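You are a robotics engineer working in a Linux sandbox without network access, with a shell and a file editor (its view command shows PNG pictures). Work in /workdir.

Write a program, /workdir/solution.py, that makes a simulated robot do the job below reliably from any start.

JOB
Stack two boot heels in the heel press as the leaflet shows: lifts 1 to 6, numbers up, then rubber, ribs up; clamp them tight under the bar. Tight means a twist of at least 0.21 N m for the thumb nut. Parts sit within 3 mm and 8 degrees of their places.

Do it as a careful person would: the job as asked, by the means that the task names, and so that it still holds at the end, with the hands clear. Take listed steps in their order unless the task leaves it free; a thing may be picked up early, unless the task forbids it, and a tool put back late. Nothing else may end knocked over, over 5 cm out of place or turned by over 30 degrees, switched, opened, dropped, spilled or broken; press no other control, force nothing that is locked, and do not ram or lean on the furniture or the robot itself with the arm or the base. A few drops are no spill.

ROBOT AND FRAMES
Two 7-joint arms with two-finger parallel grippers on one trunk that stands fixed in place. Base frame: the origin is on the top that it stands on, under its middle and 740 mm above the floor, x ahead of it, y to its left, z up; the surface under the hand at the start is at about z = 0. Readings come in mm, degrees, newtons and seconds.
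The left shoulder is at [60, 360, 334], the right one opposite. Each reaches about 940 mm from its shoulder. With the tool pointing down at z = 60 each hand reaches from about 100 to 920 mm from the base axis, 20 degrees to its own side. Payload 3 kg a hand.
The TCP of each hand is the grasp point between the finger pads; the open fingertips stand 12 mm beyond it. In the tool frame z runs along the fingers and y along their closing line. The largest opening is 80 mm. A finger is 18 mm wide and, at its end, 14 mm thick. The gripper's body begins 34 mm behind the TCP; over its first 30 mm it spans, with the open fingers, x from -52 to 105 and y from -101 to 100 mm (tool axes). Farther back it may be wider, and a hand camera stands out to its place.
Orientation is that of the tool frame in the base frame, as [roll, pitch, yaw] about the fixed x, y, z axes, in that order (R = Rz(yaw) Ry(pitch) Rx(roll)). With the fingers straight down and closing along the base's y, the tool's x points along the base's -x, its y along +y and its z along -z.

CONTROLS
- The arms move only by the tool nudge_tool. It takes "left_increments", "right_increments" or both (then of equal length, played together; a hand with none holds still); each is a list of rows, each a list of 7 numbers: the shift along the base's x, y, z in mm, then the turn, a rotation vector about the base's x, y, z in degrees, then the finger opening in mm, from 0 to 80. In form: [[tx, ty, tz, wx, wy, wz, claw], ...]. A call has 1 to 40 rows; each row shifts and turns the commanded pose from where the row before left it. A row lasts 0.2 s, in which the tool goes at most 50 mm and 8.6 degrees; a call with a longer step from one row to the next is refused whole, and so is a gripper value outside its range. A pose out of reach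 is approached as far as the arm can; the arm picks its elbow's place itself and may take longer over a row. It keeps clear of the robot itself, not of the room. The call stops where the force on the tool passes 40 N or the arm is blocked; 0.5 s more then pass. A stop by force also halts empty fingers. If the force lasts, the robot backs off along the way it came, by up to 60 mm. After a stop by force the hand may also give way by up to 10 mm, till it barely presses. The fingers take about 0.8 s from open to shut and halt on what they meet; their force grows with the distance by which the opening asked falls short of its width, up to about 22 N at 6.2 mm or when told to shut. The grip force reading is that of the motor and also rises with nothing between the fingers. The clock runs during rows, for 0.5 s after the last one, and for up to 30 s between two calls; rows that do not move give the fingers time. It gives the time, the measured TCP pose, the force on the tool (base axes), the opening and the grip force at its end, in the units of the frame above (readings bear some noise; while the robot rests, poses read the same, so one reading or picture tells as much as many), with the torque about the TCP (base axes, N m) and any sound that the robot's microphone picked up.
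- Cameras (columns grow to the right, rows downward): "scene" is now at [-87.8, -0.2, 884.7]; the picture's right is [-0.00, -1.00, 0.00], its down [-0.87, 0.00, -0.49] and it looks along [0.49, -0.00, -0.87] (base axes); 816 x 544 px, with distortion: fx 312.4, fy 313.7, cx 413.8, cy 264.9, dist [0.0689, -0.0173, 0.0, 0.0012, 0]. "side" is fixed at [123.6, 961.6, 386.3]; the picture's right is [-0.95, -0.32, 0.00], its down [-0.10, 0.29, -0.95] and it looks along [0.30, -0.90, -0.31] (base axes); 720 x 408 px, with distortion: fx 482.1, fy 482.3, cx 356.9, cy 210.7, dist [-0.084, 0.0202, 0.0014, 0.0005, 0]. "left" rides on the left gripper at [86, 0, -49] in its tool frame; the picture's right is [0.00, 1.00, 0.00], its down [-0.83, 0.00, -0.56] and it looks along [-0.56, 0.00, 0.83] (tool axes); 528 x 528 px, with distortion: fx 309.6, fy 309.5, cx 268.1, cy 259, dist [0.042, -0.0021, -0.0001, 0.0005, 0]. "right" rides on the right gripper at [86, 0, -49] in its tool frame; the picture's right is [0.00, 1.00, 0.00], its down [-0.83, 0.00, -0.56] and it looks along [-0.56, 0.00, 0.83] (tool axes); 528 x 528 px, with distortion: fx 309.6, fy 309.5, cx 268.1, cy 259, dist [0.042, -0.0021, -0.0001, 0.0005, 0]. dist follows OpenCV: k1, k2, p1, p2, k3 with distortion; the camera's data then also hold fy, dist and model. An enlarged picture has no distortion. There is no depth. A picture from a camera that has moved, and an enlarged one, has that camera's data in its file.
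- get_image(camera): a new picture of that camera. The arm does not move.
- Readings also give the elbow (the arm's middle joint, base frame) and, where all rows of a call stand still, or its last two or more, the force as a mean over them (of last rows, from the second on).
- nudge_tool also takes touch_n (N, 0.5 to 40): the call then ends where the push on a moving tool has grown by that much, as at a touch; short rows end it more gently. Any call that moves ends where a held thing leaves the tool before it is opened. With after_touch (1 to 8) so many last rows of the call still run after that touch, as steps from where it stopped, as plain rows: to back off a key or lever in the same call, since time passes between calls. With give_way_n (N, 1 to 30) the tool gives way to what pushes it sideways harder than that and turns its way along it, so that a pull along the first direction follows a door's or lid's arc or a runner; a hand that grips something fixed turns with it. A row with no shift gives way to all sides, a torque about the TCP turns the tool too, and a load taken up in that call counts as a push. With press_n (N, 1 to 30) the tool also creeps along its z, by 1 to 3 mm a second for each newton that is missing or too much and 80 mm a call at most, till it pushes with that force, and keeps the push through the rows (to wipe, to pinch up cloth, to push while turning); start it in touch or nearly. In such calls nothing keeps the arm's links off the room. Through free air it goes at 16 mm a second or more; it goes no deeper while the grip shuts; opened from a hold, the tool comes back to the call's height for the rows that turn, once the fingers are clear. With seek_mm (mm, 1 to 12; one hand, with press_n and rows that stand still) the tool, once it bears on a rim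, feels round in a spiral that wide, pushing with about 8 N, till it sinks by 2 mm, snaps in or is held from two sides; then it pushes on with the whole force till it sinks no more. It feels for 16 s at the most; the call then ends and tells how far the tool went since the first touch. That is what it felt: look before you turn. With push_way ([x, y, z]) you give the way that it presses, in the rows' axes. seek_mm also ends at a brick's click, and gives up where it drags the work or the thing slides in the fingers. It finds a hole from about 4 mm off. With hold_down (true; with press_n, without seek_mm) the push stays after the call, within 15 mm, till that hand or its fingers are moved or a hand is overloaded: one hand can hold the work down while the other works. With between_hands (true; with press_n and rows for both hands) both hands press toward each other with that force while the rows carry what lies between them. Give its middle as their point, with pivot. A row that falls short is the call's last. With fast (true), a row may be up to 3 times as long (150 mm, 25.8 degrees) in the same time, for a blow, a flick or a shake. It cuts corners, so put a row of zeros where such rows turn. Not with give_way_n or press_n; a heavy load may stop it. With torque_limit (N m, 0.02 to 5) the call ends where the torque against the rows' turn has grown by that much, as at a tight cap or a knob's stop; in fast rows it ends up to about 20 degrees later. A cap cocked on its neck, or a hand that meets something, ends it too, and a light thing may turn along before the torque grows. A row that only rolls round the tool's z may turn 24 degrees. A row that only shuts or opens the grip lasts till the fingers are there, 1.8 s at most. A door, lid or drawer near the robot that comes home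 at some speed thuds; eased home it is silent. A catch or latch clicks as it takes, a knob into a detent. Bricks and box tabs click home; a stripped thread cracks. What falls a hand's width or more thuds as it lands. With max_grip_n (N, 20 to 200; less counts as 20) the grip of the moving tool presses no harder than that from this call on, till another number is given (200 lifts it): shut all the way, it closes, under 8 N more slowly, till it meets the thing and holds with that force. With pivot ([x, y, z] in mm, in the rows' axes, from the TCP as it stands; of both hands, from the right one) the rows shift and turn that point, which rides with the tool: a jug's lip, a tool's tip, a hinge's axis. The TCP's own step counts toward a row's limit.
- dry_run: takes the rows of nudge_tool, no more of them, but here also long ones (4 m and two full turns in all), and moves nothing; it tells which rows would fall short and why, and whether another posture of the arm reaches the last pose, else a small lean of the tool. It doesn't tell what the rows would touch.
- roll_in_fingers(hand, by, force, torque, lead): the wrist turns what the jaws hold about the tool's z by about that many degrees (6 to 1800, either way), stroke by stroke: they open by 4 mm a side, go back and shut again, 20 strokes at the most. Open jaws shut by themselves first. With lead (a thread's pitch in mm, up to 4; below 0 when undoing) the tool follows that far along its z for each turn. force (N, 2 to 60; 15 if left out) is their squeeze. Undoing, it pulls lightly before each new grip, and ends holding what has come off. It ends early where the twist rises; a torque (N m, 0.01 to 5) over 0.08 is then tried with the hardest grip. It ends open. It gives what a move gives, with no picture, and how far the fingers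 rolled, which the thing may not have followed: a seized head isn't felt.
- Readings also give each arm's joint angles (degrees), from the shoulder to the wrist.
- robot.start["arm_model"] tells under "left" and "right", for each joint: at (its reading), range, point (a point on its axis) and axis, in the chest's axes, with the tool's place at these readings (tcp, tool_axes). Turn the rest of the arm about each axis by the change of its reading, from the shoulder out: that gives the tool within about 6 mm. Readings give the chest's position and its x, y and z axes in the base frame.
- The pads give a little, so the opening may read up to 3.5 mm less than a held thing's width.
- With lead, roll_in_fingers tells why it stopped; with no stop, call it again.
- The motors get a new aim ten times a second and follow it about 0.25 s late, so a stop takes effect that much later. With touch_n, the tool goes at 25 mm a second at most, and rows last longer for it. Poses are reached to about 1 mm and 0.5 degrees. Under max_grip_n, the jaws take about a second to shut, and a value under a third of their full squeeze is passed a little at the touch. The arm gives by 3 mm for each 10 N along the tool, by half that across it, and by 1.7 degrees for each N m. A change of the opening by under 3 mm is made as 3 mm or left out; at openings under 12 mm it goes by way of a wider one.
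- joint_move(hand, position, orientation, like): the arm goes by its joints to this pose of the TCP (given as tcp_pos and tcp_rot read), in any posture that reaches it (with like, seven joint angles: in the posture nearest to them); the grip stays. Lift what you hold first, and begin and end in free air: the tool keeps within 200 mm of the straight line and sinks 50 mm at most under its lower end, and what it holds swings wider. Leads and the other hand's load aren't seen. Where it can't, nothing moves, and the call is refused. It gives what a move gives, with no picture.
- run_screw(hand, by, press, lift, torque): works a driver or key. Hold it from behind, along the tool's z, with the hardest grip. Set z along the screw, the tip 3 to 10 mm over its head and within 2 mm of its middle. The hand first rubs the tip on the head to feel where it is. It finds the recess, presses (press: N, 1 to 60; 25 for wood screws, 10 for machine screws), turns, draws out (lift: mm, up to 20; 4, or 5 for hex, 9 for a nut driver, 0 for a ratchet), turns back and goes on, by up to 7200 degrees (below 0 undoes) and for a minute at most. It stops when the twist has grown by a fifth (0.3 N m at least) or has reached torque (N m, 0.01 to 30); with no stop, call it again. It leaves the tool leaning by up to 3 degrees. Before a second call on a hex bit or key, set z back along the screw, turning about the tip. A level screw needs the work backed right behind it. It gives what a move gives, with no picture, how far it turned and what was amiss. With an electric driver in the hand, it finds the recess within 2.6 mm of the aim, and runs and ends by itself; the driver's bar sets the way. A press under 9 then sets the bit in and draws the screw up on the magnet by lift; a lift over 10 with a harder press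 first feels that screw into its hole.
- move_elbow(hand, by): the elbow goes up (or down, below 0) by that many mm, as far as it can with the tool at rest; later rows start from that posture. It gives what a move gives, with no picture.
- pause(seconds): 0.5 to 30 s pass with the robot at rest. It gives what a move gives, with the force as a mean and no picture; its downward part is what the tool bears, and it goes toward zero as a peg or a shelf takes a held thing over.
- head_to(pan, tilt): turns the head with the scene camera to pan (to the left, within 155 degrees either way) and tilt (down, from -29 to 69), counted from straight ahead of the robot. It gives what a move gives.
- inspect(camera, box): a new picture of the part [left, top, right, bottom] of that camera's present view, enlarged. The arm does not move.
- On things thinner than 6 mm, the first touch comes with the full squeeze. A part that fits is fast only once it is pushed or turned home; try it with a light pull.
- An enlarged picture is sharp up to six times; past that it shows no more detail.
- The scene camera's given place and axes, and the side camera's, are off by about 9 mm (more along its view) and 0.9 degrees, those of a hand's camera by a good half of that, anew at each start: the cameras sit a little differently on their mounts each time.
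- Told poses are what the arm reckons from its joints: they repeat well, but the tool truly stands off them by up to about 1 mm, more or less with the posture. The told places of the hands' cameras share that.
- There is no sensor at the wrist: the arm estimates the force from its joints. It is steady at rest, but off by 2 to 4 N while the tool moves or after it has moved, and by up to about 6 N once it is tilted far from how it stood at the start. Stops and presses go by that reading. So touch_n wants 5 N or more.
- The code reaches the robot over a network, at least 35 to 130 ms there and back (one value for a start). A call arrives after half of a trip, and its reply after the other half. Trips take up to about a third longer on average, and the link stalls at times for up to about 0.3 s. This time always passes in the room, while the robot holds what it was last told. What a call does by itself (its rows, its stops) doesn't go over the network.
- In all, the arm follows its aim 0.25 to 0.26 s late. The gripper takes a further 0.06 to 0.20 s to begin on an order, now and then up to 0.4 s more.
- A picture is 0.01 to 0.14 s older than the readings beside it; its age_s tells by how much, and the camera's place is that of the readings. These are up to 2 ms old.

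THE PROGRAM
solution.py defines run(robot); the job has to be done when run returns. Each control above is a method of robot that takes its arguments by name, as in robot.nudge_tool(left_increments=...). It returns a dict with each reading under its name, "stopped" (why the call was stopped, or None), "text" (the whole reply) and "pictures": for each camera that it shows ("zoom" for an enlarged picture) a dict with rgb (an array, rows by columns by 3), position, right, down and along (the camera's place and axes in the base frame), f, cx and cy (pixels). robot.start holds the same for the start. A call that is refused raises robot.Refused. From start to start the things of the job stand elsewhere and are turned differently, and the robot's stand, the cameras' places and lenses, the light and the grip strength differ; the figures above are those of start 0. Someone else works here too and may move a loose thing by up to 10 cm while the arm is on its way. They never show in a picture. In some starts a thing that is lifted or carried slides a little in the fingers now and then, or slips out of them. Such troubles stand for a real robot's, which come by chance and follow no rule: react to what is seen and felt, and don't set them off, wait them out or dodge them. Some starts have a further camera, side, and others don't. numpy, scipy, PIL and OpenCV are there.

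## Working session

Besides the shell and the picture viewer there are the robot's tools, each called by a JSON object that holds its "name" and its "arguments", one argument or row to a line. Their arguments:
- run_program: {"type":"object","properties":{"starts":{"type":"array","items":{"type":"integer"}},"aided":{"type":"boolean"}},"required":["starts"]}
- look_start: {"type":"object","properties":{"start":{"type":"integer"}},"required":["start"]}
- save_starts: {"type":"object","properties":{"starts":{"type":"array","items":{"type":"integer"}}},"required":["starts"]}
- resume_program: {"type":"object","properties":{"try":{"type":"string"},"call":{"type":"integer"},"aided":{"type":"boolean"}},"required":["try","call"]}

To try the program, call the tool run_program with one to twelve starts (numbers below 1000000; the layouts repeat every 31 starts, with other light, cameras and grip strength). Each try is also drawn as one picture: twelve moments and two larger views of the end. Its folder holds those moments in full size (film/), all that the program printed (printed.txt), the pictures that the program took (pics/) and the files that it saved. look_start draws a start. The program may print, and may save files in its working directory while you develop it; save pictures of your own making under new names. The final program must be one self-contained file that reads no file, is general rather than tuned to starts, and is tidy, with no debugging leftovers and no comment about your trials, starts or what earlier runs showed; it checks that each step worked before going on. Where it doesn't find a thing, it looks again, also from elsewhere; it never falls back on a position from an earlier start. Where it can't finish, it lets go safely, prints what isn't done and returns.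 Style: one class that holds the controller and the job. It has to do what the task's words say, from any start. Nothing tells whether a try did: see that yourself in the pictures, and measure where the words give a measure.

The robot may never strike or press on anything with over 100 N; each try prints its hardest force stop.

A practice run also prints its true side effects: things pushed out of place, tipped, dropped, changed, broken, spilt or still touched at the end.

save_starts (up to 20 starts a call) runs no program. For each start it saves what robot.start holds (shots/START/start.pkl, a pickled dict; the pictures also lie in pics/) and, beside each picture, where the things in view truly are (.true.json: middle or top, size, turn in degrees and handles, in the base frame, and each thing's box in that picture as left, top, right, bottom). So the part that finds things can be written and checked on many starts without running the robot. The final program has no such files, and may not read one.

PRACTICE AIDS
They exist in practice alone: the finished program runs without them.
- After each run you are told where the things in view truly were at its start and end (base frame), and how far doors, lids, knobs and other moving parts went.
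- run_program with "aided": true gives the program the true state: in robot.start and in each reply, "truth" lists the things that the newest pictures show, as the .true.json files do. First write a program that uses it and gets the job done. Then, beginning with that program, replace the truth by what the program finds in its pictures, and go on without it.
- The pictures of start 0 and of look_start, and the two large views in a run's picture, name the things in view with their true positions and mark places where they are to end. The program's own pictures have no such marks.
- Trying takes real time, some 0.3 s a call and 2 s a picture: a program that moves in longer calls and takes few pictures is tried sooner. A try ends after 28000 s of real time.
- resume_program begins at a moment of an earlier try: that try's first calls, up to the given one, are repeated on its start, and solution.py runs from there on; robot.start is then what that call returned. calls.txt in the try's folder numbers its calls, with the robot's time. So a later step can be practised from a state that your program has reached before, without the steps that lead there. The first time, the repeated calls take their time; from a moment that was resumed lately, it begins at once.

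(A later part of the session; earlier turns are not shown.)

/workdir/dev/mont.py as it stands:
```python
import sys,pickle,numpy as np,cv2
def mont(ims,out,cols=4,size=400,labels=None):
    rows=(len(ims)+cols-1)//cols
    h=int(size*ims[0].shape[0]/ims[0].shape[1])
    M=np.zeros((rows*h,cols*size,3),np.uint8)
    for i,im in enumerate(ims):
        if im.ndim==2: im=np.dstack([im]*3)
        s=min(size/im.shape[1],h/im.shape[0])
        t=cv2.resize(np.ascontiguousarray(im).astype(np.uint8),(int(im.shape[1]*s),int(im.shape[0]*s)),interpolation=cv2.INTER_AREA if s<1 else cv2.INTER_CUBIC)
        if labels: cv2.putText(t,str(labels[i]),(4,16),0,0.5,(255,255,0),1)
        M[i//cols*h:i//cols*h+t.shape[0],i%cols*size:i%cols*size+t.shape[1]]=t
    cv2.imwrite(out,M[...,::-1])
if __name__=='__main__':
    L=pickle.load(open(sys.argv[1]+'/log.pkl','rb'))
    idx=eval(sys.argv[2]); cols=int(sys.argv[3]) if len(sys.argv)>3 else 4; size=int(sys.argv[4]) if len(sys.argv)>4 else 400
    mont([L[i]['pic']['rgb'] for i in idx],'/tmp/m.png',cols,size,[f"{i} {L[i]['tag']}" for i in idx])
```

```bash
cd /workdir/dev; sed -n 381,740p src/b_job.py; cat src/z_dev.py
```

```text
            half = half * min(1, radius / scale[0] / half.min())
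            middle = np.clip(pixel[0], half, lens.size - half)
        corners = np.r_[middle - half, middle + half].round().astype(int).tolist()
        picture = self.call("inspect", camera=camera, box=corners)["pictures"]["zoom"]
        shot = self.lens_of(picture)
        shot.eye = shot.eye @ lens.mount
        shot.image = picture["rgb"].astype(np.float32)
        shot.slopes = slopes(shot.image, 1.0)
        shot.spheres = np.concatenate([self.spheres_now(hand) for hand in HANDS if hand != camera])
        if camera in HANDS:
            fingers = gripper_spheres(self.width(camera))[len(HAND_SPHERES):]
            shot.spheres = np.r_[shot.spheres, np.c_[carry(self.tool(camera), fingers[:, 1:4]), fingers[:, 4]]]
        return shot

    def viewpoint(self, hand, target, distance, yaw, lean):
        """A posture in which the hand's camera looks at a point, or None."""
        tool = stance(yaw, lean)
        tool[:3, 3] = target - carry(tool @ self.lenses[hand].eye, distance * UP[None])[0]
        if self.hand_gap(tool, 80, self.fixtures()) > 25:
            return self.posture(hand, tool)

    def look_from(self, hand, view, target, radius):
        self.reach(hand, view, view.costs.argmin())
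        self.set_fingers(hand, 80)
        return self.look(hand, target, radius)

    def look_over(self, target, distance=280):
        """A picture of a place from whichever hand sees it best, or None."""
        views = [(view.costs.min() + abs(lean - 30) / 10, hand, view)
                 for hand, yaw, lean in product(HANDS, range(-90, 91, 45), (30, 10))
                 if (view := self.viewpoint(hand, target, distance, yaw, lean))]
        if views:
            _, hand, view = min(views, key=lambda view: view[0])
            return self.look_from(hand, view, target, 0.6 * distance)

    def sight_press(self, shot, guess, span, spread=(3, 3, 6, 1, 1, 2)):
        """The press as a picture shows it, searched for within span of the guess, or None."""
        if span > 20:
            guess = search(shot, "press", around(guess, (span, 7), (span, 7), yaw=(36, 4)), 7)
        if span:
            guess = search(shot, "press", around(guess, (16, 2), (16, 2), yaw=(5, 1)), 2)
        blockers = [body(seat.kind, guess @ seat.frame) for seat in self.placed]
        if self.held:
            blockers.append(body(self.held.kind, self.tool(self.held.hand) @ self.held.hold))
        found = fit(shot, "press", guess, spread, blockers)
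        return found.frame if found.match > 0.7 and found.seen > 0.14 else None

    def find_press(self):
        """Finds the press with the head's camera, else with the hands' cameras."""
        shot = self.look("scene")
        for y in (200, 400, 0):
            guess = search(shot, "press", around(pose((240, y, 0), -90 * UP), (160, 8), (120, 8), yaw=(40, 5)), 8)
            self.press = self.sight_press(self.look("scene", guess[:3, 3], 170), guess, 20)
            if self.press is not None:
                return
        for y in (400, 200, 0, -200):
            shot = self.look_over(np.array([240.0, y, 0]), 400)
            self.press = shot and self.sight_press(shot, pose((240, y, 0), -90 * UP), 140)
            if self.press is not None:
                return
        raise RuntimeError("the press is nowhere to be seen")

    def find_leaflet(self):
        guess = pose((540, self.press[1, 3], 4), -90 * UP)
        shot = self.look("scene", guess[:3, 3] + (60, 0, 100), 290)
        self.leaflet = search(shot, "leaflet", around(guess, (180, 6), (114, 6), yaw=(12, 2)), 6)

    def correct_mount(self, camera, sightings, spread):
        """Finds how a camera sits on its mount, and where the press stands, from views of the press."""
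        lens, corners = self.lenses[camera], np.array(rectangle(232, 96, PLATE_TOP))

        def unpack(x):
            return pose(x[:3], x[3:6]), self.press @ pose((*x[6:8], 0), x[8] * UP)

        def misfit(x):
            mount, press = unpack(x)
            errors = []
            for shot, seen in sightings:
                pixels, scale = project(shot, carry(seen, corners))
                moved = shot.eye @ inv(mount) @ inv(shot.eye) @ press
                errors.append((project(shot, carry(moved, corners))[0] - pixels) * scale[:, None] / 0.4)
            return np.r_[np.ravel(errors), x / spread]

        mount, self.press = unpack(least_squares(misfit, np.zeros(9)).x)
        lens.mount = lens.mount @ mount

    def calibrate(self):
        """Ties each camera to the arms by looking at the press from several sides."""
        self.press = pose(self.press[:3, 3] * (1, 1, 0), turn_of(self.press) * UP)
        doubt = 20
        for hand in HANDS:
            target = self.press[:3, 3] + PLATE_TOP * UP
            views = [view for yaw, lean in zip(range(-120, 121, 20), (10, 25) * 7)
                     if (view := self.viewpoint(hand, target, 240, yaw, lean)) and view.costs.min() < 5]
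            sightings = []
            for index in sorted({0, len(views) // 2, len(views) - 1} if views else ()):
                shot = self.look_from(hand, views[index], target, 140)
                seen = self.sight_press(shot, self.press, 42)
                if seen is not None:
                    sightings.append((shot, seen))
            if sightings:
                self.correct_mount(hand, sightings, (5, 5, 5, 0.5, 0.5, 0.5, doubt, doubt, doubt / 5))
                doubt = 1
            self.park(hand)
        shot = self.look("scene", self.press[:3, 3], 170)
        seen = self.sight_press(shot, self.press, 42, (3, 3, 12, 0, 0, 2))
        if seen is not None:
            self.correct_mount("scene", [(shot, seen)], (9, 9, 12, 0.9, 0.9, 0.9, 0.1, 0.1, 0.02))

    def identify(self, shot, spot):
        """The part that lies at a coloured spot, told by its colour, size and holes, or None."""
        colour, fits = colour_of(shot, spot + 9 * UP, 12), []
        for kind in NEEDED:
            if SHAPES[kind].colour == colour:
                turns = 0 if kind == "nut" else (176, 8)
                guess = search(shot, kind, around(pose(spot), (10, 2), (10, 2), yaw=turns), 2)
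                fits.append(fit(shot, kind, guess, LYING))
        best = max(fits, key=merit, default=None)
        return best if best and self.convincing(best, seen=0.7) else None

    @staticmethod
    def convincing(found, seen=0.3, holes=0.55):
        least = {"bar": 0.4, "nut": 0.6}.get(found.kind, 0.75)
        return found.seen > seen and found.match > least and found.holes >= holes

    def forget(self, frame):
        self.loose = [thing for thing in self.loose if norm(thing.frame[:2, 3] - frame[:2, 3]) > 20]

    def note(self, found):
        self.forget(found.frame)
        self.loose.append(found)

    def scan(self, shot, centre, span):
        """Brings the list of loose parts up to date with a picture."""
        blockers = self.fixtures()[:2] + [body(seat.kind, self.press @ seat.frame) for seat in self.placed]
        ring = np.array(circle(0, 0, 8, 40))
        self.loose = [thing for thing in self.loose if thing.kind == "bar"
                      or abs(thing.frame[:3, 3] - centre).max() > span - 40
                      or not visible(shot, carry(thing.frame, ring), blockers).all()]
        for spot in coloured_spots(shot, centre, span, blockers):
            if found := self.identify(shot, spot):
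                self.note(found)

    def scan_for_bar(self, shot, centre):
        guess = search(shot, "bar", around(pose(centre, -90 * UP), (112, 4), (112, 4), yaw=(44, 2)), 4)
        found = fit(shot, "bar", guess, LYING)
        if self.convincing(found, seen=0.6):
            self.loose = [thing for thing in self.loose if thing.kind != "bar"] + [found]

    def missing(self):
        known = [thing.kind for thing in self.loose + self.placed]
        return [kind for kind, count in NEEDED.items() if known.count(kind) < count]

    def survey(self):
        """Looks the table over with the head's camera, then with the hands' while parts are missing."""
        for hand in HANDS:
            self.park(hand)
        middle = self.press[:3, 3] * (1, 1, 0)
        behind = middle + (110, 0, 0)
        if "bar" in self.missing():
            self.scan_for_bar(self.look("scene", behind, 200), behind)
        for x, y in product((190, 420), (-280, 0, 280)):
            centre = np.array([x, middle[1] + y, 0])
            shot = self.look("scene", centre, 200)
            self.scan(shot, centre, 210)
        whole = self.look("scene")
        places = [np.array([x, middle[1] + y, 0.0]) for x, y in product((170, 310, 450), range(-320, 321, 160))]
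        patch = grid((80, 20), (80, 20), 0)
        for centre in sorted(places, key=lambda place: visible(whole, place + patch).mean()):
            if not self.missing():
                break
            if shot := self.look_over(centre):
                self.scan(shot, centre, 190)
                if "bar" in self.missing():
                    self.scan_for_bar(shot, centre)

    # ------------------------------------------------------------------------ handling

    def pick(self, thing, plan):
        """Grips a thing on the table, after a close look at where it lies now."""
        hand, grip, way = plan.hand, plan.grip, plan.pick
        self.reach(hand, way, plan.parking)
        self.opening[hand], self.slant[hand] = grip.width + ROOM, way.slant
        self.move(hand, pose(45 * way.slant) @ way.low)
        shot = self.look(hand, thing.frame[:3, 3], 50 + SHAPES[thing.kind].size[0] / 2)
        turns = 0 if thing.kind == "nut" else (6, 1.5)
        guess = search(shot, thing.kind, around(way.low @ inv(grip.tool), (10, 2), (10, 2), yaw=turns), 2)
        found = fit(shot, thing.kind, guess, np.multiply(LYING, (1, 1, 1, 1, 1, bool(turns))))
        self.forget(thing.frame)
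        if not self.convincing(found):
            raise RuntimeError(f"the {thing.kind} is no longer where it lay")
        self.loose.append(found)
        if norm(found.frame[:2, 3] - thing.frame[:2, 3]) > 8:
            raise RuntimeError(f"the {thing.kind} has shifted")
        low = found.frame @ grip.tool
        self.move(hand, pose(20 * way.slant) @ low)
        if not self.move(hand, low, step=4, touch=7) and self.tool(hand)[2, 3] > low[2, 3] + 2.5:
            raise RuntimeError(f"a finger met something beside the {thing.kind}")
        self.set_fingers(hand, 0)
        if not -5 < self.width(hand) - grip.width < 2:
            raise RuntimeError(f"the fingers did not close on the {thing.kind}")
        self.forget(found.frame)
        self.held = Record(kind=thing.kind, hand=hand, width=grip.width, origin=found.frame,
                           hold=inv(self.tool(hand)) @ found.frame)

    def sight_held(self, shot):
        """Measures how the held thing sits in the fingers."""
        kind, tool = self.held.kind, self.tool(self.held.hand)
        spread = {"nut": (2, 2, 1, 2, 2, 0), "bar": (3, 1, 1.5, 1.5, 3, 1.5)}.get(kind, (2, 2, 1.5, 4, 4, 3))
        found = fit(shot, kind, tool @ self.held.hold, np.divide(spread, (2, 2, 3, 6, 6, 2)), reach=2)
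        if merit(found) < 1.3:
            slips = around(tool, (14, 2), 0, (4, 2), 0, (40, 4), (12, 4)) @ self.held.hold
            for guess in (found.frame, search(shot, kind, slips, 2)):
                other = fit(shot, kind, guess, spread)
                found = other if merit(other) > merit(found) + 0.08 else found
        if not self.convincing(found, holes=0):
            raise RuntimeError(f"the {kind} does not sit as it should in the fingers")
        self.held.hold = inv(tool) @ found.frame

    def sight_both(self, hand):
        """Measures the held thing and the press in one picture, stepping aside if it hides the press."""
        here = self.tool(hand)
        for aside in (0, -40, 40):
            if aside:
                self.move(hand, pose(aside * self.press[:3, 1]) @ raised(here, max(0, CRUISE - here[2, 3])))
            shot = self.look(hand)
            self.sight_held(shot)
            for span in (0, 120):
                seen = self.sight_press(shot, self.press, span, (2, 2, 1, 0, 0, 1))
                if seen is not None:
                    self.press = seen
                    return
        raise RuntimeError("the press is out of sight")

    def let_go(self, hand):
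        width, self.held = self.held.width, None
        self.set_fingers(hand, width + ROOM)
        self.rise(hand)

    def set_down(self, plan):
        """Brings the held thing to a free place on the table."""
        hand, way, kind = plan.hand, plan.put, self.held.kind
        place = way.low @ inv(plan.grip.tool)
        if plan.sliding:
            self.move(hand, place @ inv(self.held.hold), step=5)
        else:
            self.travel(hand, way.joints[plan.parking])
            self.sight_held(self.look(hand))
            self.slant[hand], low = way.slant, place @ inv(self.held.hold)
            self.move(hand, pose(20 * way.slant) @ low)
            self.move(hand, raised(low, 0.5), step=4, touch=7)
        self.loose.append(Record(kind=kind, frame=place))
        self.let_go(hand)

    def thread(self, seat, plan):
        """Lowers the held part onto its pins or studs, as far as the hand can follow it."""
        hand = plan.hand
        target = inv(self.press) @ plan.put.low @ inv(plan.grip.tool)
        self.travel(hand, plan.put.joints[plan.parking])
        self.nudge(hand, np.zeros((1, 6)))
        self.sight_both(hand)

        def tool_for(height):
            return raised(self.press @ target, height - target[2, 3]) @ inv(self.held.hold)

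        bottom = target[2, 3] + plan.put.stop
        for attempt in range(3):
            self.move(hand, tool_for(seat.entry + 10))
            shot = self.look(hand)
            self.sight_held(shot)
            if (seen := self.sight_press(shot, self.press, 0, (1, 1, 0.5, 0, 0, 0.3))) is not None:
                self.press = seen
            self.move(hand, tool_for(seat.entry + 4), step=3)
            for touch in (7, 9):
                if self.move(hand, tool_for(bottom), step=2, touch=touch):
                    break
                if not bottom + 2 < (self.tool(hand) @ self.held.hold)[2, 3] < seat.entry - 5:
                    break
            expected = self.tool(hand) @ self.held.hold
            found = fit(self.look(hand), seat.kind, expected, (0.5, 0.5, 0.5, 0.5, 0.5, 0.5), reach=1)
            say("thread", (inv(self.press @ target) @ expected)[:3, 3], found.match, plan.put.stop) #DEV
            if expected[2, 3] < self.press[2, 3] + bottom + 2.5 and self.convincing(found, holes=0):
                return
        raise RuntimeError(f"the {seat.kind} does not go on")

    def check_seated(self, hand, seat):
        """Checks by eye that a part lies in its place."""
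        shot = self.look(hand, self.press[:3, 3] + seat.frame[2, 3] * UP, 140)
        self.placed.append(seat)
        if (seen := self.sight_press(shot, self.press, 0, (2, 2, 1, 0, 0, 1))) is not None:
            self.press = seen
        found = fit(shot, seat.kind, self.press @ seat.frame, (1, 1, 2, 2, 2, 2), reach=2)
        off = inv(self.press @ seat.frame) @ found.frame
        say("seated", seat.kind, off[:3, 3], turn_of(off), found.match) #DEV

    def advance(self, seat):
        """Fetches the part for a seat and puts it there, or at least where it is easier to take."""
        if seat.kind in self.missing():
            self.survey()
        things = [thing for thing in self.loose if thing.kind == seat.kind]
        if not things:
            raise RuntimeError(f"no {seat.kind} is to be seen")
        thing = max(things, key=lambda thing: seat.side * (inv(self.press) @ thing.frame)[0, 3])
        plan = self.plan(thing, seat)
        say("plan", seat.kind, seat.side, thing.frame[:2, 3], plan.hand, plan.cost, plan.parking, "direct" if plan.place is None else plan.place[:2, 3], turn_of(inv(POINT_DOWN) @ plan.grip.tool).round()) #DEV
        self.pick(thing, plan)
        if plan.place is None:
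            self.thread(seat, plan)
            self.let_go(plan.hand)
            self.check_seated(plan.hand, seat)
        else:
            self.set_down(plan)

    def recover(self):
        for hand in HANDS:
            if not self.held and self.opening[hand] == 0:
                self.set_fingers(hand, self.width(hand) + ROOM)
            self.rise(hand)
        if self.held:
            raise RuntimeError("still holding")
        self.survey()

    def fill(self, seat):
        """Works at a seat until its part is in it."""
        for _ in range(8):
            try:
                self.advance(seat)
            except RuntimeError as trouble:
                print(f"Trying again: {trouble}.")
                say("TROUBLE", trouble) #DEV
                self.recover()
            if self.placed and self.placed[-1] is seat:
                return
        raise RuntimeError(f"the {seat.kind} could not be fitted")

    def prepare(self):
        for hand in HANDS:
            self.move(hand, raised(self.tool(hand), max(0, 390 - self.tool(hand)[2, 3])))
        for hand in HANDS:
            self.park(hand)
        self.find_press()
        self.find_leaflet()
        self.calibrate()
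        self.find_leaflet()
        self.survey()

    def run(self):
        if self.leaflet is None: #DEV
          self.prepare() #DEV
        for seat in list(seats())[len(self.placed):]:
            checkpoint(self) #DEV
            if seat.kind == "nut":
                break
            self.fill(seat)


def run(robot):
    HeelPressJob(robot).run()


# ============================================================================ development only
import pickle, time, traceback, base64, os
np.set_printoptions(precision=2, suppress=True, linewidth=200)
LOG, NOTES, COUNT = [], [], [0]
def say(*a):
    NOTES.append(f"[{COUNT[0]}] " + " ".join(f"{x:.2f}" if isinstance(x, float) else str(x) for x in a))
def checkpoint(job):
    state = {k: v for k, v in job.__dict__.items() if k not in ("robot", "now")}
    state["now"] = {k: v for k, v in job.now.items() if k not in ("pictures", "text", "truth")}
    pickle.dump((COUNT[0], state), open(f"state_{len(job.placed):02d}.pkl", "wb"))
    say("checkpoint", len(job.placed))
_fit = fit
def fit(shot, kind, guess, spread, blockers=(), reach=3.0):
    f = _fit(shot, kind, guess, spread, blockers, reach)
    d = inv(guess) @ f.frame
    LOG[shot.index]["fits"].append(dict(kind=kind, guess=guess, spread=spread, frame=f.frame, seen=f.seen, match=f.match, holes=f.holes, blockers=blockers))
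    say(f"  fit#{shot.index} {kind} at", f.frame[:3, 3].round(1), "d", np.r_[d[:3, 3], turn_of(d)].round(1), f"seen {f.seen:.2f} match {f.match:.2f} holes {f.holes:.2f}")
    return f
_look = HeelPressJob.look
def look(self, camera, centre=None, radius=None):
    shot = _look(self, camera, centre, radius); shot.index = len(LOG)
    LOG.append(dict(call=COUNT[0], cam=camera, eye=shot.eye, focal=shot.focal, centre=shot.centre, spheres=shot.spheres, fits=[],
                    png=cv2.imencode(".png", shot.image.astype(np.uint8))[1], state={k: v for k, v in self.now.items() if k not in ("pictures", "text", "truth")}))
    return shot
HeelPressJob.look = look
class Spy:
    def __init__(self, robot):
        self.robot, self.start, self.Refused = robot, robot.start, robot.Refused
    def __getattr__(self, name):
        def go(**k):
            COUNT[0] += 1
            try:
                r = getattr(self.robot, name)(**k)
            except self.Refused as e:
                say("  REFUSED", name, np.round(k.get("like", 0)), str(e)[:200]); raise
            if name not in ("inspect", "dry_run", "get_image"):
                h = k.get("hand") or ("left" if "left_increments" in k else "right")
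                extra = np.round(np.subtract(r[h + "_joint angles"], k["like"])) if "like" in k else ""
                say("   ", name[:5], h[0], f"t{r['time']:.0f}", np.round(r[h + "_tcp_pos"], 1), "q", np.round(r[h + "_joint angles"]).astype(int), extra, "F", np.round(r[h + "_contact_force"], 1), "w", r[h + "_gripper_width"], r["stopped"] or "",
                    *[f"{x}: {r[x]}" for x in r if "sound" in x or "heard" in x])
            return r
        return go
def run(robot):
    t = time.time()
    try:
        if RESUME:
            job = HeelPressJob.__new__(HeelPressJob)
            COUNT[0], state = pickle.loads(base64.b64decode(RESUME)); job.__dict__.update(state)
            job.robot = Spy(robot); job.now.update(robot.start)
        else:
            job = HeelPressJob(Spy(robot))
        (EXPERIMENT or HeelPressJob.run)(job)
        print("placed", len(job.placed))
    except Exception:
        print(traceback.format_exc()[-900:])
    finally:
        open("notes.txt", "w").write("\n".join(NOTES) + "\n"); pickle.dump(LOG, open("log.pkl", "wb"))
        print("calls", COUNT[0], "pictures", len(LOG), "real", round(time.time() - t))
EXPERIMENT = None
```

```bash
cd /workdir/dev; cat e9.py; echo ------; cat e7.py; echo -----; cat pt.sh plan_test.py; echo ----; cat brief.sh; cat show.py
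```

```text
import re
def window(job,hand,sign):
    rows=[[0,0,0,0,0,sign*5.0,38.0]]*24
    t=job.robot.dry_run(**{hand+"_increments":rows})["text"]; say(t[:300])
    m=re.search(r"\(row (\d+)",t)
    return 5*(int(m.group(1))-2) if m else 120
def nutz(job,hand,side):
    shot=job.look(hand,job.tool(hand)[:3,3],50)
    g=job.press@pose((98*side,-6,job.tool(hand)[2,3]-14))
    f=fit(shot,"nut",search(shot,"nut",around(g,0,0,(8,.5)),1),(1,1,2,0,0,0)); p=(inv(job.press)@f.frame)[:3,3]; say("NUT",p); return f
def stroke(job,hand,span,limit=None):
    n=int(np.ceil(span/8.5)); job.opening[hand]=0
    r=job.nudge(hand,[np.zeros(6)]+[(0,0,0,0,0,-span/n)]*n+[np.zeros(6)]); say("   T",r[hand+"_wrist_torque"])
    job.opening[hand]=37
    r=job.nudge(hand,[np.zeros(6),(0,0,-1.25*span/360,0,0,0)]+[(0,0,0,0,0,span/n)]*n+[np.zeros(6)]); say("   T",r[hand+"_wrist_torque"])
def put(job,seat):
    things=[t for t in job.loose if t.kind=="nut"]
    thing=max(things,key=lambda thing: seat.side*(inv(job.press)@thing.frame)[0,3])
    plan=job.plan(thing,seat); hand=plan.hand; say("plan",hand,plan.cost,turn_of(inv(POINT_DOWN) @ plan.grip.tool))
    job.pick(thing,plan)
    target=inv(job.press)@plan.put.low@inv(plan.grip.tool)
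    job.travel(hand,plan.put.joints[plan.parking]); job.nudge(hand,np.zeros((1,6))); job.sight_both(hand)
    def tool_for(h): return raised(job.press@target,h-target[2,3])@inv(job.held.hold)
    job.move(hand,tool_for(99)); shot=job.look(hand); job.sight_held(shot)
    seen=job.sight_press(shot,job.press,0,(1,1,.5,0,0,.3))
    if seen is not None: job.press=seen
    job.move(hand,tool_for(92),step=3)
    job.move(hand,tool_for(77),step=1,touch=7)
    say("nut at",(inv(job.press)@job.tool(hand)@job.held.hold)[:3,3]); job.held=None
    a,b=window(job,hand,1),window(job,hand,-1); say("window",a,b)
    span=min(b,120)
    stroke(job,hand,span); f=nutz(job,hand,seat.side)
    job.aim[hand]=job.tool(hand)
    for i in range(30):
        if i%3==0:
            f=nutz(job,hand,seat.side); left=(f.frame[2,3]-74)/1.25*360
            T=job.tool(hand); job.aim[hand]=T; T=T.copy(); T[:3,3]=f.frame[:3,3]+(0,0,plan.grip.tool[2,3]+2); job.move(hand,T)
        if left<span/2: break
        stroke(job,hand,span); left-=span
    nutz(job,hand,seat.side)
    job.aim[hand]=job.tool(hand); job.__dict__.setdefault("grips",{})[seat.side]=(hand,job.tool(hand),job.joints(hand),plan.parking)
    job.placed.append(seat); job.rise(hand); checkpoint(job)
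def EXPERIMENT(job):
    put(job,list(seats())[15])
    GRIPS["nut"][:]=GRIPS["nut"][2:]
    put(job,list(seats())[16])
def yaw(job,hand): return job.now[hand+"_tcp_rot"][2]
def step(job,hand,angle):
    n=int(np.ceil(angle/4)); job.opening[hand]=0; y0=yaw(job,hand)
    r=job.nudge(hand,[np.zeros(6)]*2+[(0,0,0,0,0,-angle/n)]*n+[np.zeros(6)]); a=r[hand+"_wrist_torque"][2]; d=(y0-yaw(job,hand))%360; F=r[hand+"_contact_force"]
    a2=job.robot.robot.pause(seconds=1)[hand+"_wrist_torque"][2]
    job.opening[hand]=37; r2=job.nudge(hand,np.zeros((2,6))); b=r2[hand+"_wrist_torque"][2]
    say("STEP",round(d,1),r["stopped"],"twist",round(a-b,2),round(a2-b,2),np.subtract(F,r2[hand+"_contact_force"]),r["text"].split("head pan")[1][22:])
    return a-b
def EXPERIMENT(job):
    hand="right"; tool=job.aim[hand]=job.tool(hand); hits=0
    for i in range(24):
        t=step(job,hand,24); tool=raised(tool,-24/360*1.25)
        job.aim[hand]=job.tool(hand); job.move(hand,tool)
        if i%4==3: nutz(job,hand,-1)
        hits+=t>0.3
        if hits>1: break
    nutz(job,hand,-1); job.rise(hand); checkpoint(job)
def step(job,hand,angle,n):
    job.opening[hand]=0; y0=yaw(job,hand)
    r=job.nudge(hand,[np.zeros(6)]*2+[(0,0,0,0,0,-angle/n)]*n); a=r[hand+"_wrist_torque"][2]; d=(y0-yaw(job,hand))%360; F=r[hand+"_contact_force"]; w=job.width(hand); g=r[hand+"_grasp_force"]
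    job.opening[hand]=37; r2=job.nudge(hand,np.zeros((1,6))); b=r2[hand+"_wrist_torque"][2]
    say("STEP",round(d,1),r["stopped"],"twist",round(a-b,2),"raw",a,b,"w",w,g,np.subtract(F,r2[hand+"_contact_force"]),r["text"].split("head pan")[1][22:])
    return a-b
def EXPERIMENT(job):
    hand="right"; P=carry(job.press,np.array([[98,-6,135.]]))[0]
    way=job.posture(hand,stance(30,0,P)); job.travel(hand,way.joints[0])
    job.move(hand,stance(30,0,P-(0,0,30)))
    shot=job.look(hand); job.press=job.sight_press(shot,job.press,0,(2,2,1,0,0,1))
    f=fit(shot,"nut",job.press@pose((98,-6,74)),(1,1,1,0,0,0))
    tool=stance(30,0,f.frame[:3,3]+(0,0,15)); job.move(hand,tool); nutz(job,hand,1)
    for i in range(5):
        for k in range(5): step(job,hand,10,2)
        tool=raised(tool,-0.1); job.aim[hand]=job.tool(hand); job.move(hand,tool); nutz(job,hand,1)
    job.rise(hand); checkpoint(job)
def phase(job,hand,centre):
    shot=job.look(hand,centre+12*UP,24)
    f=_fit(shot,"nut",pose(centre),(1,1,1,0,0,0)); c=f.frame[:3,3]
    toward=np.degrees(np.arctan2(*(shot.eye[:3,3]-c)[1::-1]))
    a=np.radians(toward+np.arange(-45,45,.5)); P=np.array([np.c_[c[0]+14.7*np.cos(a),c[1]+14.7*np.sin(a),np.full(len(a),c[2]+z)] for z in np.arange(6,12.1,1)])
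    v=sample(shot.image,project(shot,P)[0]).mean((0,2)); v=v-cv2.GaussianBlur(v[None],None,12)[0]; v*=np.hanning(len(v))
    z=(v*np.exp(24j*a)).sum(); return np.degrees(np.angle(z))/24%15, abs(z)/abs(v).sum()
def EXPERIMENT(job):
    hand="right"; P=carry(job.press,np.array([[98,-6,73.8]]))[0]
    job.move(hand,stance(30,0,P+(0,0,30))); shot=job.look(hand); f=fit(shot,"nut",pose(P),(1,1,1,0,0,0)); c=f.frame[:3,3]
    tool=stance(30,0,c+(0,0,14.5)); job.move(hand,tool)
    for i in range(2):
        job.set_fingers(hand,0); say("PH start",*phase(job,hand,c),job.now[hand+"_wrist_torque"][2],job.width(hand))
        for k in range(10):
            r=job.nudge(hand,[(0,0,0,0,0,-4)]); say("PH",yaw(job,hand),*phase(job,hand,c),r[hand+"_wrist_torque"][2],job.width(hand))
        job.set_fingers(hand,37); say("PH open",*phase(job,hand,c),job.now[hand+"_wrist_torque"][2])
        job.aim[hand]=job.tool(hand); job.move(hand,tool)
    nutz(job,hand,1)
    for t in (0.25,0.35,0.45):
        r=job.call("roll_in_fingers",hand=hand,by=180,force=60,torque=t,lead=0.01); say("ROLL",t,r["text"].split("head pan")[1][22:].replace("\n"," "))
        job.aim[hand]=job.tool(hand); job.move(hand,tool); nutz(job,hand,1)
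    job.rise(hand); checkpoint(job)
------
import re
def window(job,hand,sign):
    rows=[[0,0,0,0,0,sign*5.0,38.0]]*24
    t=job.robot.dry_run(**{hand+"_increments":rows})["text"]; say(t[:300])
    m=re.search(r"\(row (\d+)",t)
    return 5*(int(m.group(1))-2) if m else 120
def nutz(job,hand,side):
    shot=job.look(hand,job.tool(hand)[:3,3],50)
    g=job.press@pose((98*side,-6,job.tool(hand)[2,3]-14))
    f=fit(shot,"nut",search(shot,"nut",around(g,0,0,(8,.5)),1),(1,1,2,0,0,0)); p=(inv(job.press)@f.frame)[:3,3]; say("NUT",p); return f
def stroke(job,hand,span,limit=None):
    n=int(np.ceil(span/8.5)); job.opening[hand]=0
    r=job.nudge(hand,[np.zeros(6)]+[(0,0,0,0,0,-span/n)]*n+[np.zeros(6)]); say("   T",r[hand+"_wrist_torque"])
    job.opening[hand]=37
    r=job.nudge(hand,[np.zeros(6),(0,0,-1.25*span/360,0,0,0)]+[(0,0,0,0,0,span/n)]*n+[np.zeros(6)]); say("   T",r[hand+"_wrist_torque"])
def put(job,seat):
    things=[t for t in job.loose if t.kind=="nut"]
    thing=max(things,key=lambda thing: seat.side*(inv(job.press)@thing.frame)[0,3])
    plan=job.plan(thing,seat); hand=plan.hand; say("plan",hand,plan.cost,turn_of(inv(POINT_DOWN) @ plan.grip.tool))
    job.pick(thing,plan)
    target=inv(job.press)@plan.put.low@inv(plan.grip.tool)
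    job.travel(hand,plan.put.joints[plan.parking]); job.nudge(hand,np.zeros((1,6))); job.sight_both(hand)
    def tool_for(h): return raised(job.press@target,h-target[2,3])@inv(job.held.hold)
    job.move(hand,tool_for(99)); shot=job.look(hand); job.sight_held(shot)
    seen=job.sight_press(shot,job.press,0,(1,1,.5,0,0,.3))
    if seen is not None: job.press=seen
    job.move(hand,tool_for(92),step=3)
    job.move(hand,tool_for(77),step=1,touch=7)
    say("nut at",(inv(job.press)@job.tool(hand)@job.held.hold)[:3,3]); job.held=None
    a,b=window(job,hand,1),window(job,hand,-1); say("window",a,b)
    span=min(b,120)
    stroke(job,hand,span); f=nutz(job,hand,seat.side)
    job.aim[hand]=job.tool(hand)
    for i in range(30):
        if i%3==0:
            f=nutz(job,hand,seat.side); left=(f.frame[2,3]-74)/1.25*360
            T=job.tool(hand); job.aim[hand]=T; T=T.copy(); T[:3,3]=f.frame[:3,3]+(0,0,plan.grip.tool[2,3]+2); job.move(hand,T)
        if left<span/2: break
        stroke(job,hand,span); left-=span
    nutz(job,hand,seat.side)
    job.aim[hand]=job.tool(hand); job.__dict__.setdefault("grips",{})[seat.side]=(hand,job.tool(hand),job.joints(hand),plan.parking)
    job.placed.append(seat); job.rise(hand); checkpoint(job)
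def EXPERIMENT(job):
    put(job,list(seats())[15])
    GRIPS["nut"][:]=GRIPS["nut"][2:]
    put(job,list(seats())[16])
def yaw(job,hand): return job.now[hand+"_tcp_rot"][2]
def step(job,hand,angle):
    n=int(np.ceil(angle/4)); job.opening[hand]=0; y0=yaw(job,hand)
    r=job.nudge(hand,[np.zeros(6)]*2+[(0,0,0,0,0,-angle/n)]*n+[np.zeros(6)]); a=r[hand+"_wrist_torque"][2]; d=(y0-yaw(job,hand))%360; F=r[hand+"_contact_force"]
    a2=job.robot.robot.pause(seconds=1)[hand+"_wrist_torque"][2]
    job.opening[hand]=37; r2=job.nudge(hand,np.zeros((2,6))); b=r2[hand+"_wrist_torque"][2]
    say("STEP",round(d,1),r["stopped"],"twist",round(a-b,2),round(a2-b,2),np.subtract(F,r2[hand+"_contact_force"]),r["text"].split("head pan")[1][22:])
    return a-b
def EXPERIMENT(job):
    hand="right"; tool=job.aim[hand]=job.tool(hand); hits=0
    for i in range(24):
        t=step(job,hand,24); tool=raised(tool,-24/360*1.25)
        job.aim[hand]=job.tool(hand); job.move(hand,tool)
        if i%4==3: nutz(job,hand,-1)
        hits+=t>0.3
        if hits>1: break
    nutz(job,hand,-1); job.rise(hand); checkpoint(job)
-----
export OMP_NUM_THREADS=1 OPENBLAS_NUM_THREADS=1
(python3 plan_test.py "list($1)[::2]" > /tmp/a.txt &  python3 plan_test.py "list($1)[1::2]" > /tmp/b.txt; wait); cat /tmp/a.txt /tmp/b.txt | sort -n
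from why import *
for n in eval(sys.argv[1]):
    job=setup(n); t=time.time(); o=[]
    for seat in seats():
        th=[x for x in job.loose if x.kind==seat.kind]
        if not th: o.append('--'); job.placed.append(seat); continue
        th=max(th,key=lambda x:seat.side*(inv(job.press)@x.frame)[0,3]); txt=''
        try:
            for k in range(3):
                p=job.plan(th,seat); txt+=f"{p.hand[0]}{p.cost:.0f}"
                if p.place is None: break
                txt+='>'; th.frame=p.place
        except RuntimeError: txt+=f'NO:{seat.kind[-1] if seat.kind[0]=="l" else seat.kind}({th.frame[0,3]:.0f},{th.frame[1,3]:.0f})'
        o.append(txt); job.loose=[x for x in job.loose if x is not th]; job.placed.append(seat)
    print(n,job.press[:2,3].astype(int),' '.join(o),f'{time.time()-t:.0f}s',flush=True)
----
# key lines of a run's notes
for d in /workdir/runs/$1*; do echo "== $d"; grep -E "plan |TROUBLE|REFUSED|seated|thread " $d/notes.txt | cut -c1-${2:-150}; done
from lib import *
L=load(sys.argv[1]); idx=eval(sys.argv[2]); cols=int(sys.argv[3]) if len(sys.argv)>3 else 3; size=int(sys.argv[4]) if len(sys.argv)>4 else 500
plain=len(sys.argv)>5
ims=[]
for i in idx:
    s=logshot(L[i]); ims.append(draw(s,[] if plain else [(f['kind'],f['frame']) for f in L[i]['fits']],k=1 if size<600 else 2,gain=min(2,200/np.percentile(s.image,90))))
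mont(ims,'/tmp/m.png',cols,size,list(idx))
```

```bash
cd /workdir/dev; cat why.py; cat lib.py; ls ../runs | tail -30; ls ../shots | head -50; ls ../start0/pics
```

```text
from lib import *
LEAF=pickle.load(open('/workdir/dev/leaf.pkl','rb')); NUTS=pickle.load(open('/workdir/dev/nuts.pkl','rb'))
def setup(n):
    job=HeelPressJob(Fake(n)); T=truth(n); job.press=[f for k,f in T if k=='press'][0]
    job.loose=[Record(kind=k,frame=f) for k,f in T if k not in('press','nut')]
    N=list(NUTS[n]); N+= [N[0]+(55,10,0)]*(2-len(N))
    job.loose+=[Record(kind='nut',frame=pose(p)) for p in N]
    job.leaflet=LEAF[n]
    return job
def gapparts(job,hand,joints):
    self=job
    spheres = np.r_[ARM_SPHERES, HAND_SPHERES[WRIST_SPHERES]]
    centres, links, radii = arm_spheres(hand, joints, spheres), spheres[:, 0], spheres[:, 4]
    near, far = np.nonzero((links[:, None] <= 1) & (links >= 4) | (links[:, None] <= 3) & (links == 7))
    own = norm(centres[:, near] - centres[:, far], axis=2) - radii[near] - radii[far]
    mast = np.hypot(centres[..., 0] + 10, centres[..., 1]) - radii - 45
    apart=np.max([(norm(centres[:, :, None] - other, axis=3) - radii[:, None] - radii).min((1,2)) for other in arm_spheres(OTHER[hand], PARKED, spheres)],0)
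    upper = (links >= 2) & (links < 7)
    room = gaps(self.fixtures() + [box((0, 0, 0), (2000, 2000, 20))], centres[:, upper], radii[upper])
    return np.c_[own.min(1), mast.min(1), apart - 8, room - 10]
def diag(job,hand,tool):
    j=solve_joints(hand,tool)
    if not len(j): return 'noIK'
    G=gapparts(job,hand,j); s=job.strain(hand,j).min(1); i=s.argmin() if s.min()<99 else G.min(1).argmax()
    return f"s{s[i]:.0f} {'omar'[G[i].argmin()]}{G[i].min():.0f}"
if __name__=='__main__':
    n=int(sys.argv[1]); job=setup(n); x,y=map(float,sys.argv[2:4]); print(xyy(job.press),job.leaflet[:3,3])
    th=min(job.loose,key=lambda t:norm(t.frame[:2,3]-(x,y))); print(th.kind,xyy(th.frame))
    seat=[s for s in seats() if s.kind==th.kind and (s.side*(inv(job.press)@th.frame)[0,3]>=0 if th.kind!='nut' else s.side<0)][0]
    for s in seats():
        if s.kind==th.kind: break
        job.placed.append(s); job.loose=[t for t in job.loose if t.kind!=s.kind]
    boxes=job.fixtures()+job.things(th)
    for g in GRIPS[th.kind]:
        t=g.tool; yaw=round(np.degrees(np.arctan2(-t[0,1],t[1,1]))); lean=round(np.degrees(np.arcsin(t[2,0]))); o=f'{yaw:4d}{lean:4d}'
        for sym in SYMMETRY[th.kind][:6:(2 if th.kind=='nut' else 1)]:
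          for nm,F in [x for x in (('pick',th.frame),('put',job.press@seat.frame)) if x[0]==sys.argv[4]]:
            low=F@pose(turn=sym*UP)@g.tool; hs=np.arange(0,CRUISE-low[2,3],3.)
            sl=UP if nm=='put' else low[:3,2]/low[2,2]
            bs=[b for b in boxes if carry(b.frame,b.half[None]*UP)[0,2]>F[2,3]+3]
            c=np.array([job.hand_gap(pose(np.outer(hs,sl))@low,g.width+ROOM,[b]) for b in bs]); stop=hs[c.min(0)<2.5].max(initial=-3)+3
            o+=f"  {nm} gap{c.min():4.0f} b{c.min(1).argmin():<2d} stop{stop:3.0f} L {diag(job,'left',low):9s}{diag(job,'left',pose(hs[-1]*sl)@low):9s} R {diag(job,'right',low):9s}{diag(job,'right',pose(hs[-1]*sl)@low):9s}|"
        if not (sys.argv[4]=='pick' and o.count('noIK')>=2 and 'sinf' not in o and ' s' not in o.replace(' stop','')): print(o,g.width.round(),t[:2,3].round())
import sys,pickle,time,json,glob
exec(compile(open('/workdir/dev/src/a_head.py').read()+open('/workdir/dev/src/b_job.py').read(),'/workdir/dev/main.py','exec'))
from mont import mont
np.set_printoptions(precision=2,suppress=True,linewidth=170)
def tool_of(st,h):
    T=np.eye(4); T[:3,:3]=Rotation.from_euler('xyz',st[h+'_tcp_rot'],degrees=True).as_matrix(); T[:3,3]=st[h+'_tcp_pos']; return T
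def mkshot(e,mount=np.eye(4)):
    p=e['pic']; st=e['state']; eye=np.eye(4); eye[:3]=np.c_[p['right'],p['down'],p['along'],p['position']]
    U,_,V=np.linalg.svd(eye[:3,:3]); eye[:3,:3]=U@V
    eye=eye@mount; S=[]
    for h in HANDS:
        g=gripper_spheres(st[h+'_gripper_width'])
        if h==e['cam']: g=g[len(HAND_SPHERES):]; S.append(np.c_[carry(tool_of(st,h),g[:,1:4]),g[:,4]])
        else: g=np.r_[ARM_SPHERES,g]; S.append(np.c_[arm_spheres(h,np.array(st[h+'_joint angles']),g),g[:,4]])
    im=p['rgb'].astype(np.float32)
    return Record(eye=eye,focal=p['f'],centre=np.array([p['cx'],p['cy']]),image=im,slopes=slopes(im,1.0),spheres=np.concatenate(S))
def xyy(T): return np.r_[T[:3,3],turn_of(T)]
def draw(shot,items,k=2,blockers=(),gain=1.5):
    im=cv2.resize(np.clip(shot.image*gain,0,255).astype(np.uint8),None,fx=k,fy=k,interpolation=cv2.INTER_CUBIC)
    for kind,T in items:
        l,s=edges(kind,carry(inv(T),shot.eye[None,:3,3])); P=carry(T,l[:,0]); v=visible(shot,P,blockers); uv=project(shot,P)[0]
        for q,so,vi in zip(uv,s,v):
            if abs(q).max()<3000: cv2.circle(im,tuple(np.round(((q+.5)*k-.5)*16).astype(int)),16,[(255,0,0),(255,255,0),(0,255,255),(255,0,255)][so] if vi else (0,0,255),-1,cv2.LINE_AA,4)
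    return im

def truth(s):
    out=[]
    for f in sorted(glob.glob(f'/workdir/shots/{s}/pics/*.true.json')):
      for t in json.load(open(f))['things']:
        n=t['name']; k={'heel press':'press','rubber top piece':'rubber','clamp bar':'bar','thumb nut':'nut'}.get(n)
        if n=='heel lift': k=HEEL[round((62-t['size'][1])/3)]
        T=pose((*t['centre'][:2],0),(0,0,t['yaw']))
        if k and not any(k==a and norm(T-b)<5 for a,b in out): out.append((k,T))
    return out
class Fake:
    class Refused(Exception): pass
    def __init__(s,n): s.start=pickle.load(open(f'/workdir/shots/{n}/start.pkl','rb'))
def say(*a): pass
def logshot(e):
    im=cv2.imdecode(e['png'],1).astype(np.float32)
    return Record(eye=e['eye'],focal=e['focal'],centre=e['centre'],image=im,slopes=slopes(im,1.0),spheres=e['spheres'])
def load(run): return pickle.load(open(glob.glob(f'/workdir/runs/{run}*/log.pkl')[0],'rb'))
006_start0
007_start0
008_start0
008_start1
008_start10
008_start11
008_start18
008_start2
008_start22
008_start24
008_start29
008_start30
008_start4
008_start5
009_start0
010_start0
011_start0
012_start0
013_start0
014_start0
015_start0
016_start0
017_start0
018_start0
019_start0
020_start0
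021_start0
022_start0
023_start0
024_start0
0
1
10
11
12
13
14
15
16
17
18
19
2
20
21
22
23
24
25
26
27
28
29
3
30
4
5
6
7
8
9
000_left.json
000_left.png
000_right.json
000_right.png
000_scene.json
000_scene.png
000_side.json
000_side.png
```

View /workdir/start0/pics/000_scene.png

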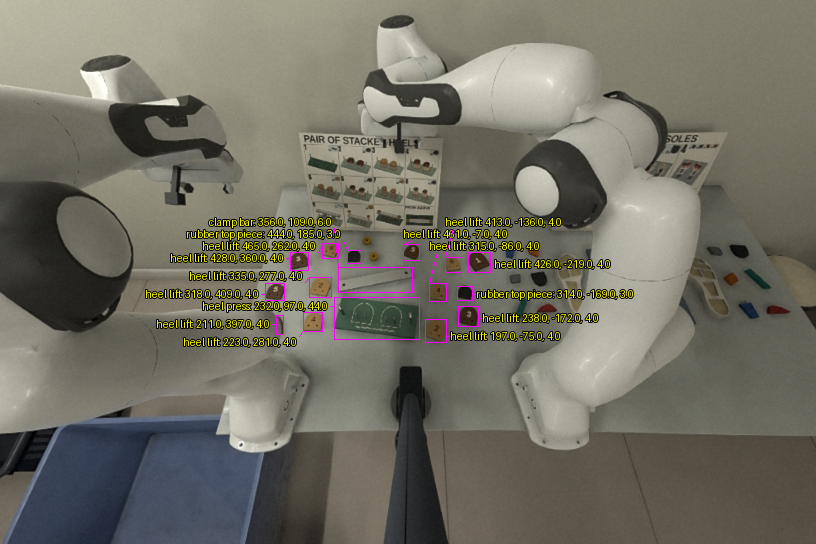

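```bash
cd /workdir/runs; grep -h "STEP" 02[0-4]*/notes.txt | cut -c1-75 | awk 'NR<=75' | column -c 200 | head -60; grep -h -m2 "row" 024*/notes.txt 02[0-3]*/notes.txt | cut -c1-330 | head -4; grep -h seated 017*/notes.txt | cut -c1-90
```

```text
[384]     nudge r t600 [212.1   0.9  94.4] q [ 69   5  -2 158   0  18  84]  F [-0.2  1.   1.6] w 29.10 stopped in row 13 (right hand): the force on the tool changed by as much as was asked; the commanded pose now lies on the row's line, as far along as the tool got
[385] every row is in reach
[514]     nudge r t973 [237.6 193.9  92.5] q [ 46  30  22 119  34  37  62]  F [-0.4  1.   0.4] w 28.60 stopped in row 13 (right hand): the torque grew by the amount asked; the commanded pose is now the measured one
[515] STROKE 0 48 stopped in row 13 (right hand): the torque grew by the amount asked; the commanded pose is now the measured one [-0.11, -0.11, -0.1] [-0.07, -0.07, -0.08] ['head pan, tilt', 'stopped in row 13 (right hand)', 'pictures']
[227] seated lift 4 [ 0.21 -0.2   0.63] [-0.12  0.09  0.27] 1.00
[245] seated lift 5 [-0.38  0.84 -0.49] [0.25 0.62 0.19] 0.99
[275] seated lift 5 [-0.25 -1.16  3.38] [-0.66 -0.18  0.23] 1.00
[293] seated lift 6 [-0.37  0.41 -0.06] [0.04 0.19 0.13] 0.99
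[315] seated lift 6 [-0.23 -0.12  1.25] [-0.07  0.    0.04] 0.96
[333] seated rubber [ 0.39 -0.32 -1.65] [ 1.86 -0.09 -0.66] 0.91
[351] seated rubber [-0.28 -1.2  -0.17] [ 2.06 -0.12  0.43] 0.95
[370] seated bar [-0.03  0.07  0.09] [ 0.53 -0.02 -0.15] 0.93bash: column: command not found
```

```bash
cd /workdir/runs; for r in 021 022 023; do echo $r; grep -h "STEP" $r*/notes.txt | awk '{printf "%s:%s/%s ", $3,$6,$7}' | cut -c1-700; echo; done; grep -h "(row" 0[12]*/notes.txt | cut -c1-300 | head -3; grep -h "NUT" 024*/notes.txt | tr '\n' ' ' | cut -c1-900
```

```text
021

022
23.60:0.20/0.14 24.10:0.22/0.14 23.70:0.12/0.08 24.40:-0.06/-0.07 23.90:0.02/-0.01 24.10:0.15/0.11 23.50:0.10/0.09 23.60:0.22/0.14 23.70:0.21/0.16 23.60:0.04/0.09 23.40:0.25/0.17 23.10:0.31/0.25 23.80:0.25/0.19 23.40:0.10/0.05 23.30:0.43/0.31 

023
9.80:0.06/raw 9.90:0.05/raw 9.70:0.14/raw 10.20:0.12/raw 9.90:0.08/raw 9.60:0.08/raw 9.70:0.15/raw 9.90:0.11/raw 10.00:0.08/raw 9.70:0.09/raw 9.60:0.11/raw 9.50:0.16/raw 9.70:0.18/raw 9.90:0.15/raw 9.90:0.17/raw 9.90:0.05/raw 9.70:0.16/raw 9.70:0.27/raw 9.80:0.22/raw 9.70:0.27/raw 9.90:0.04/raw 9.70:0.27/raw 9.30:0.21/raw 9.50:0.21/raw 9.70:0.13/raw 

[386] right hand would fall short: row 18, 19, 20, 21, 22, 23, 24 (row 18: the arm would meet the robot's body; short by 0.0 mm and 5.0 degrees; another posture of the arm reaches the last pose)
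[467] right hand would fall short: row 14, 15, 16, 17, 18, 19, 20, 21, 22, 23, 24 (row 14: the arm would meet the other arm; short by 0.0 mm and 5.0 degrees; no clear posture reaches the last pose from here; it does with the tool turned by [10.0, -8.0, 8.0] degrees about the base axes)
[682] NUT [97.89 -5.88 73.86] [685] NUT [97.91 -5.8  73.64] [688] NUT [98.29 -5.62 73.56] [691] NUT [98.44 -5.77 73.68] 
```

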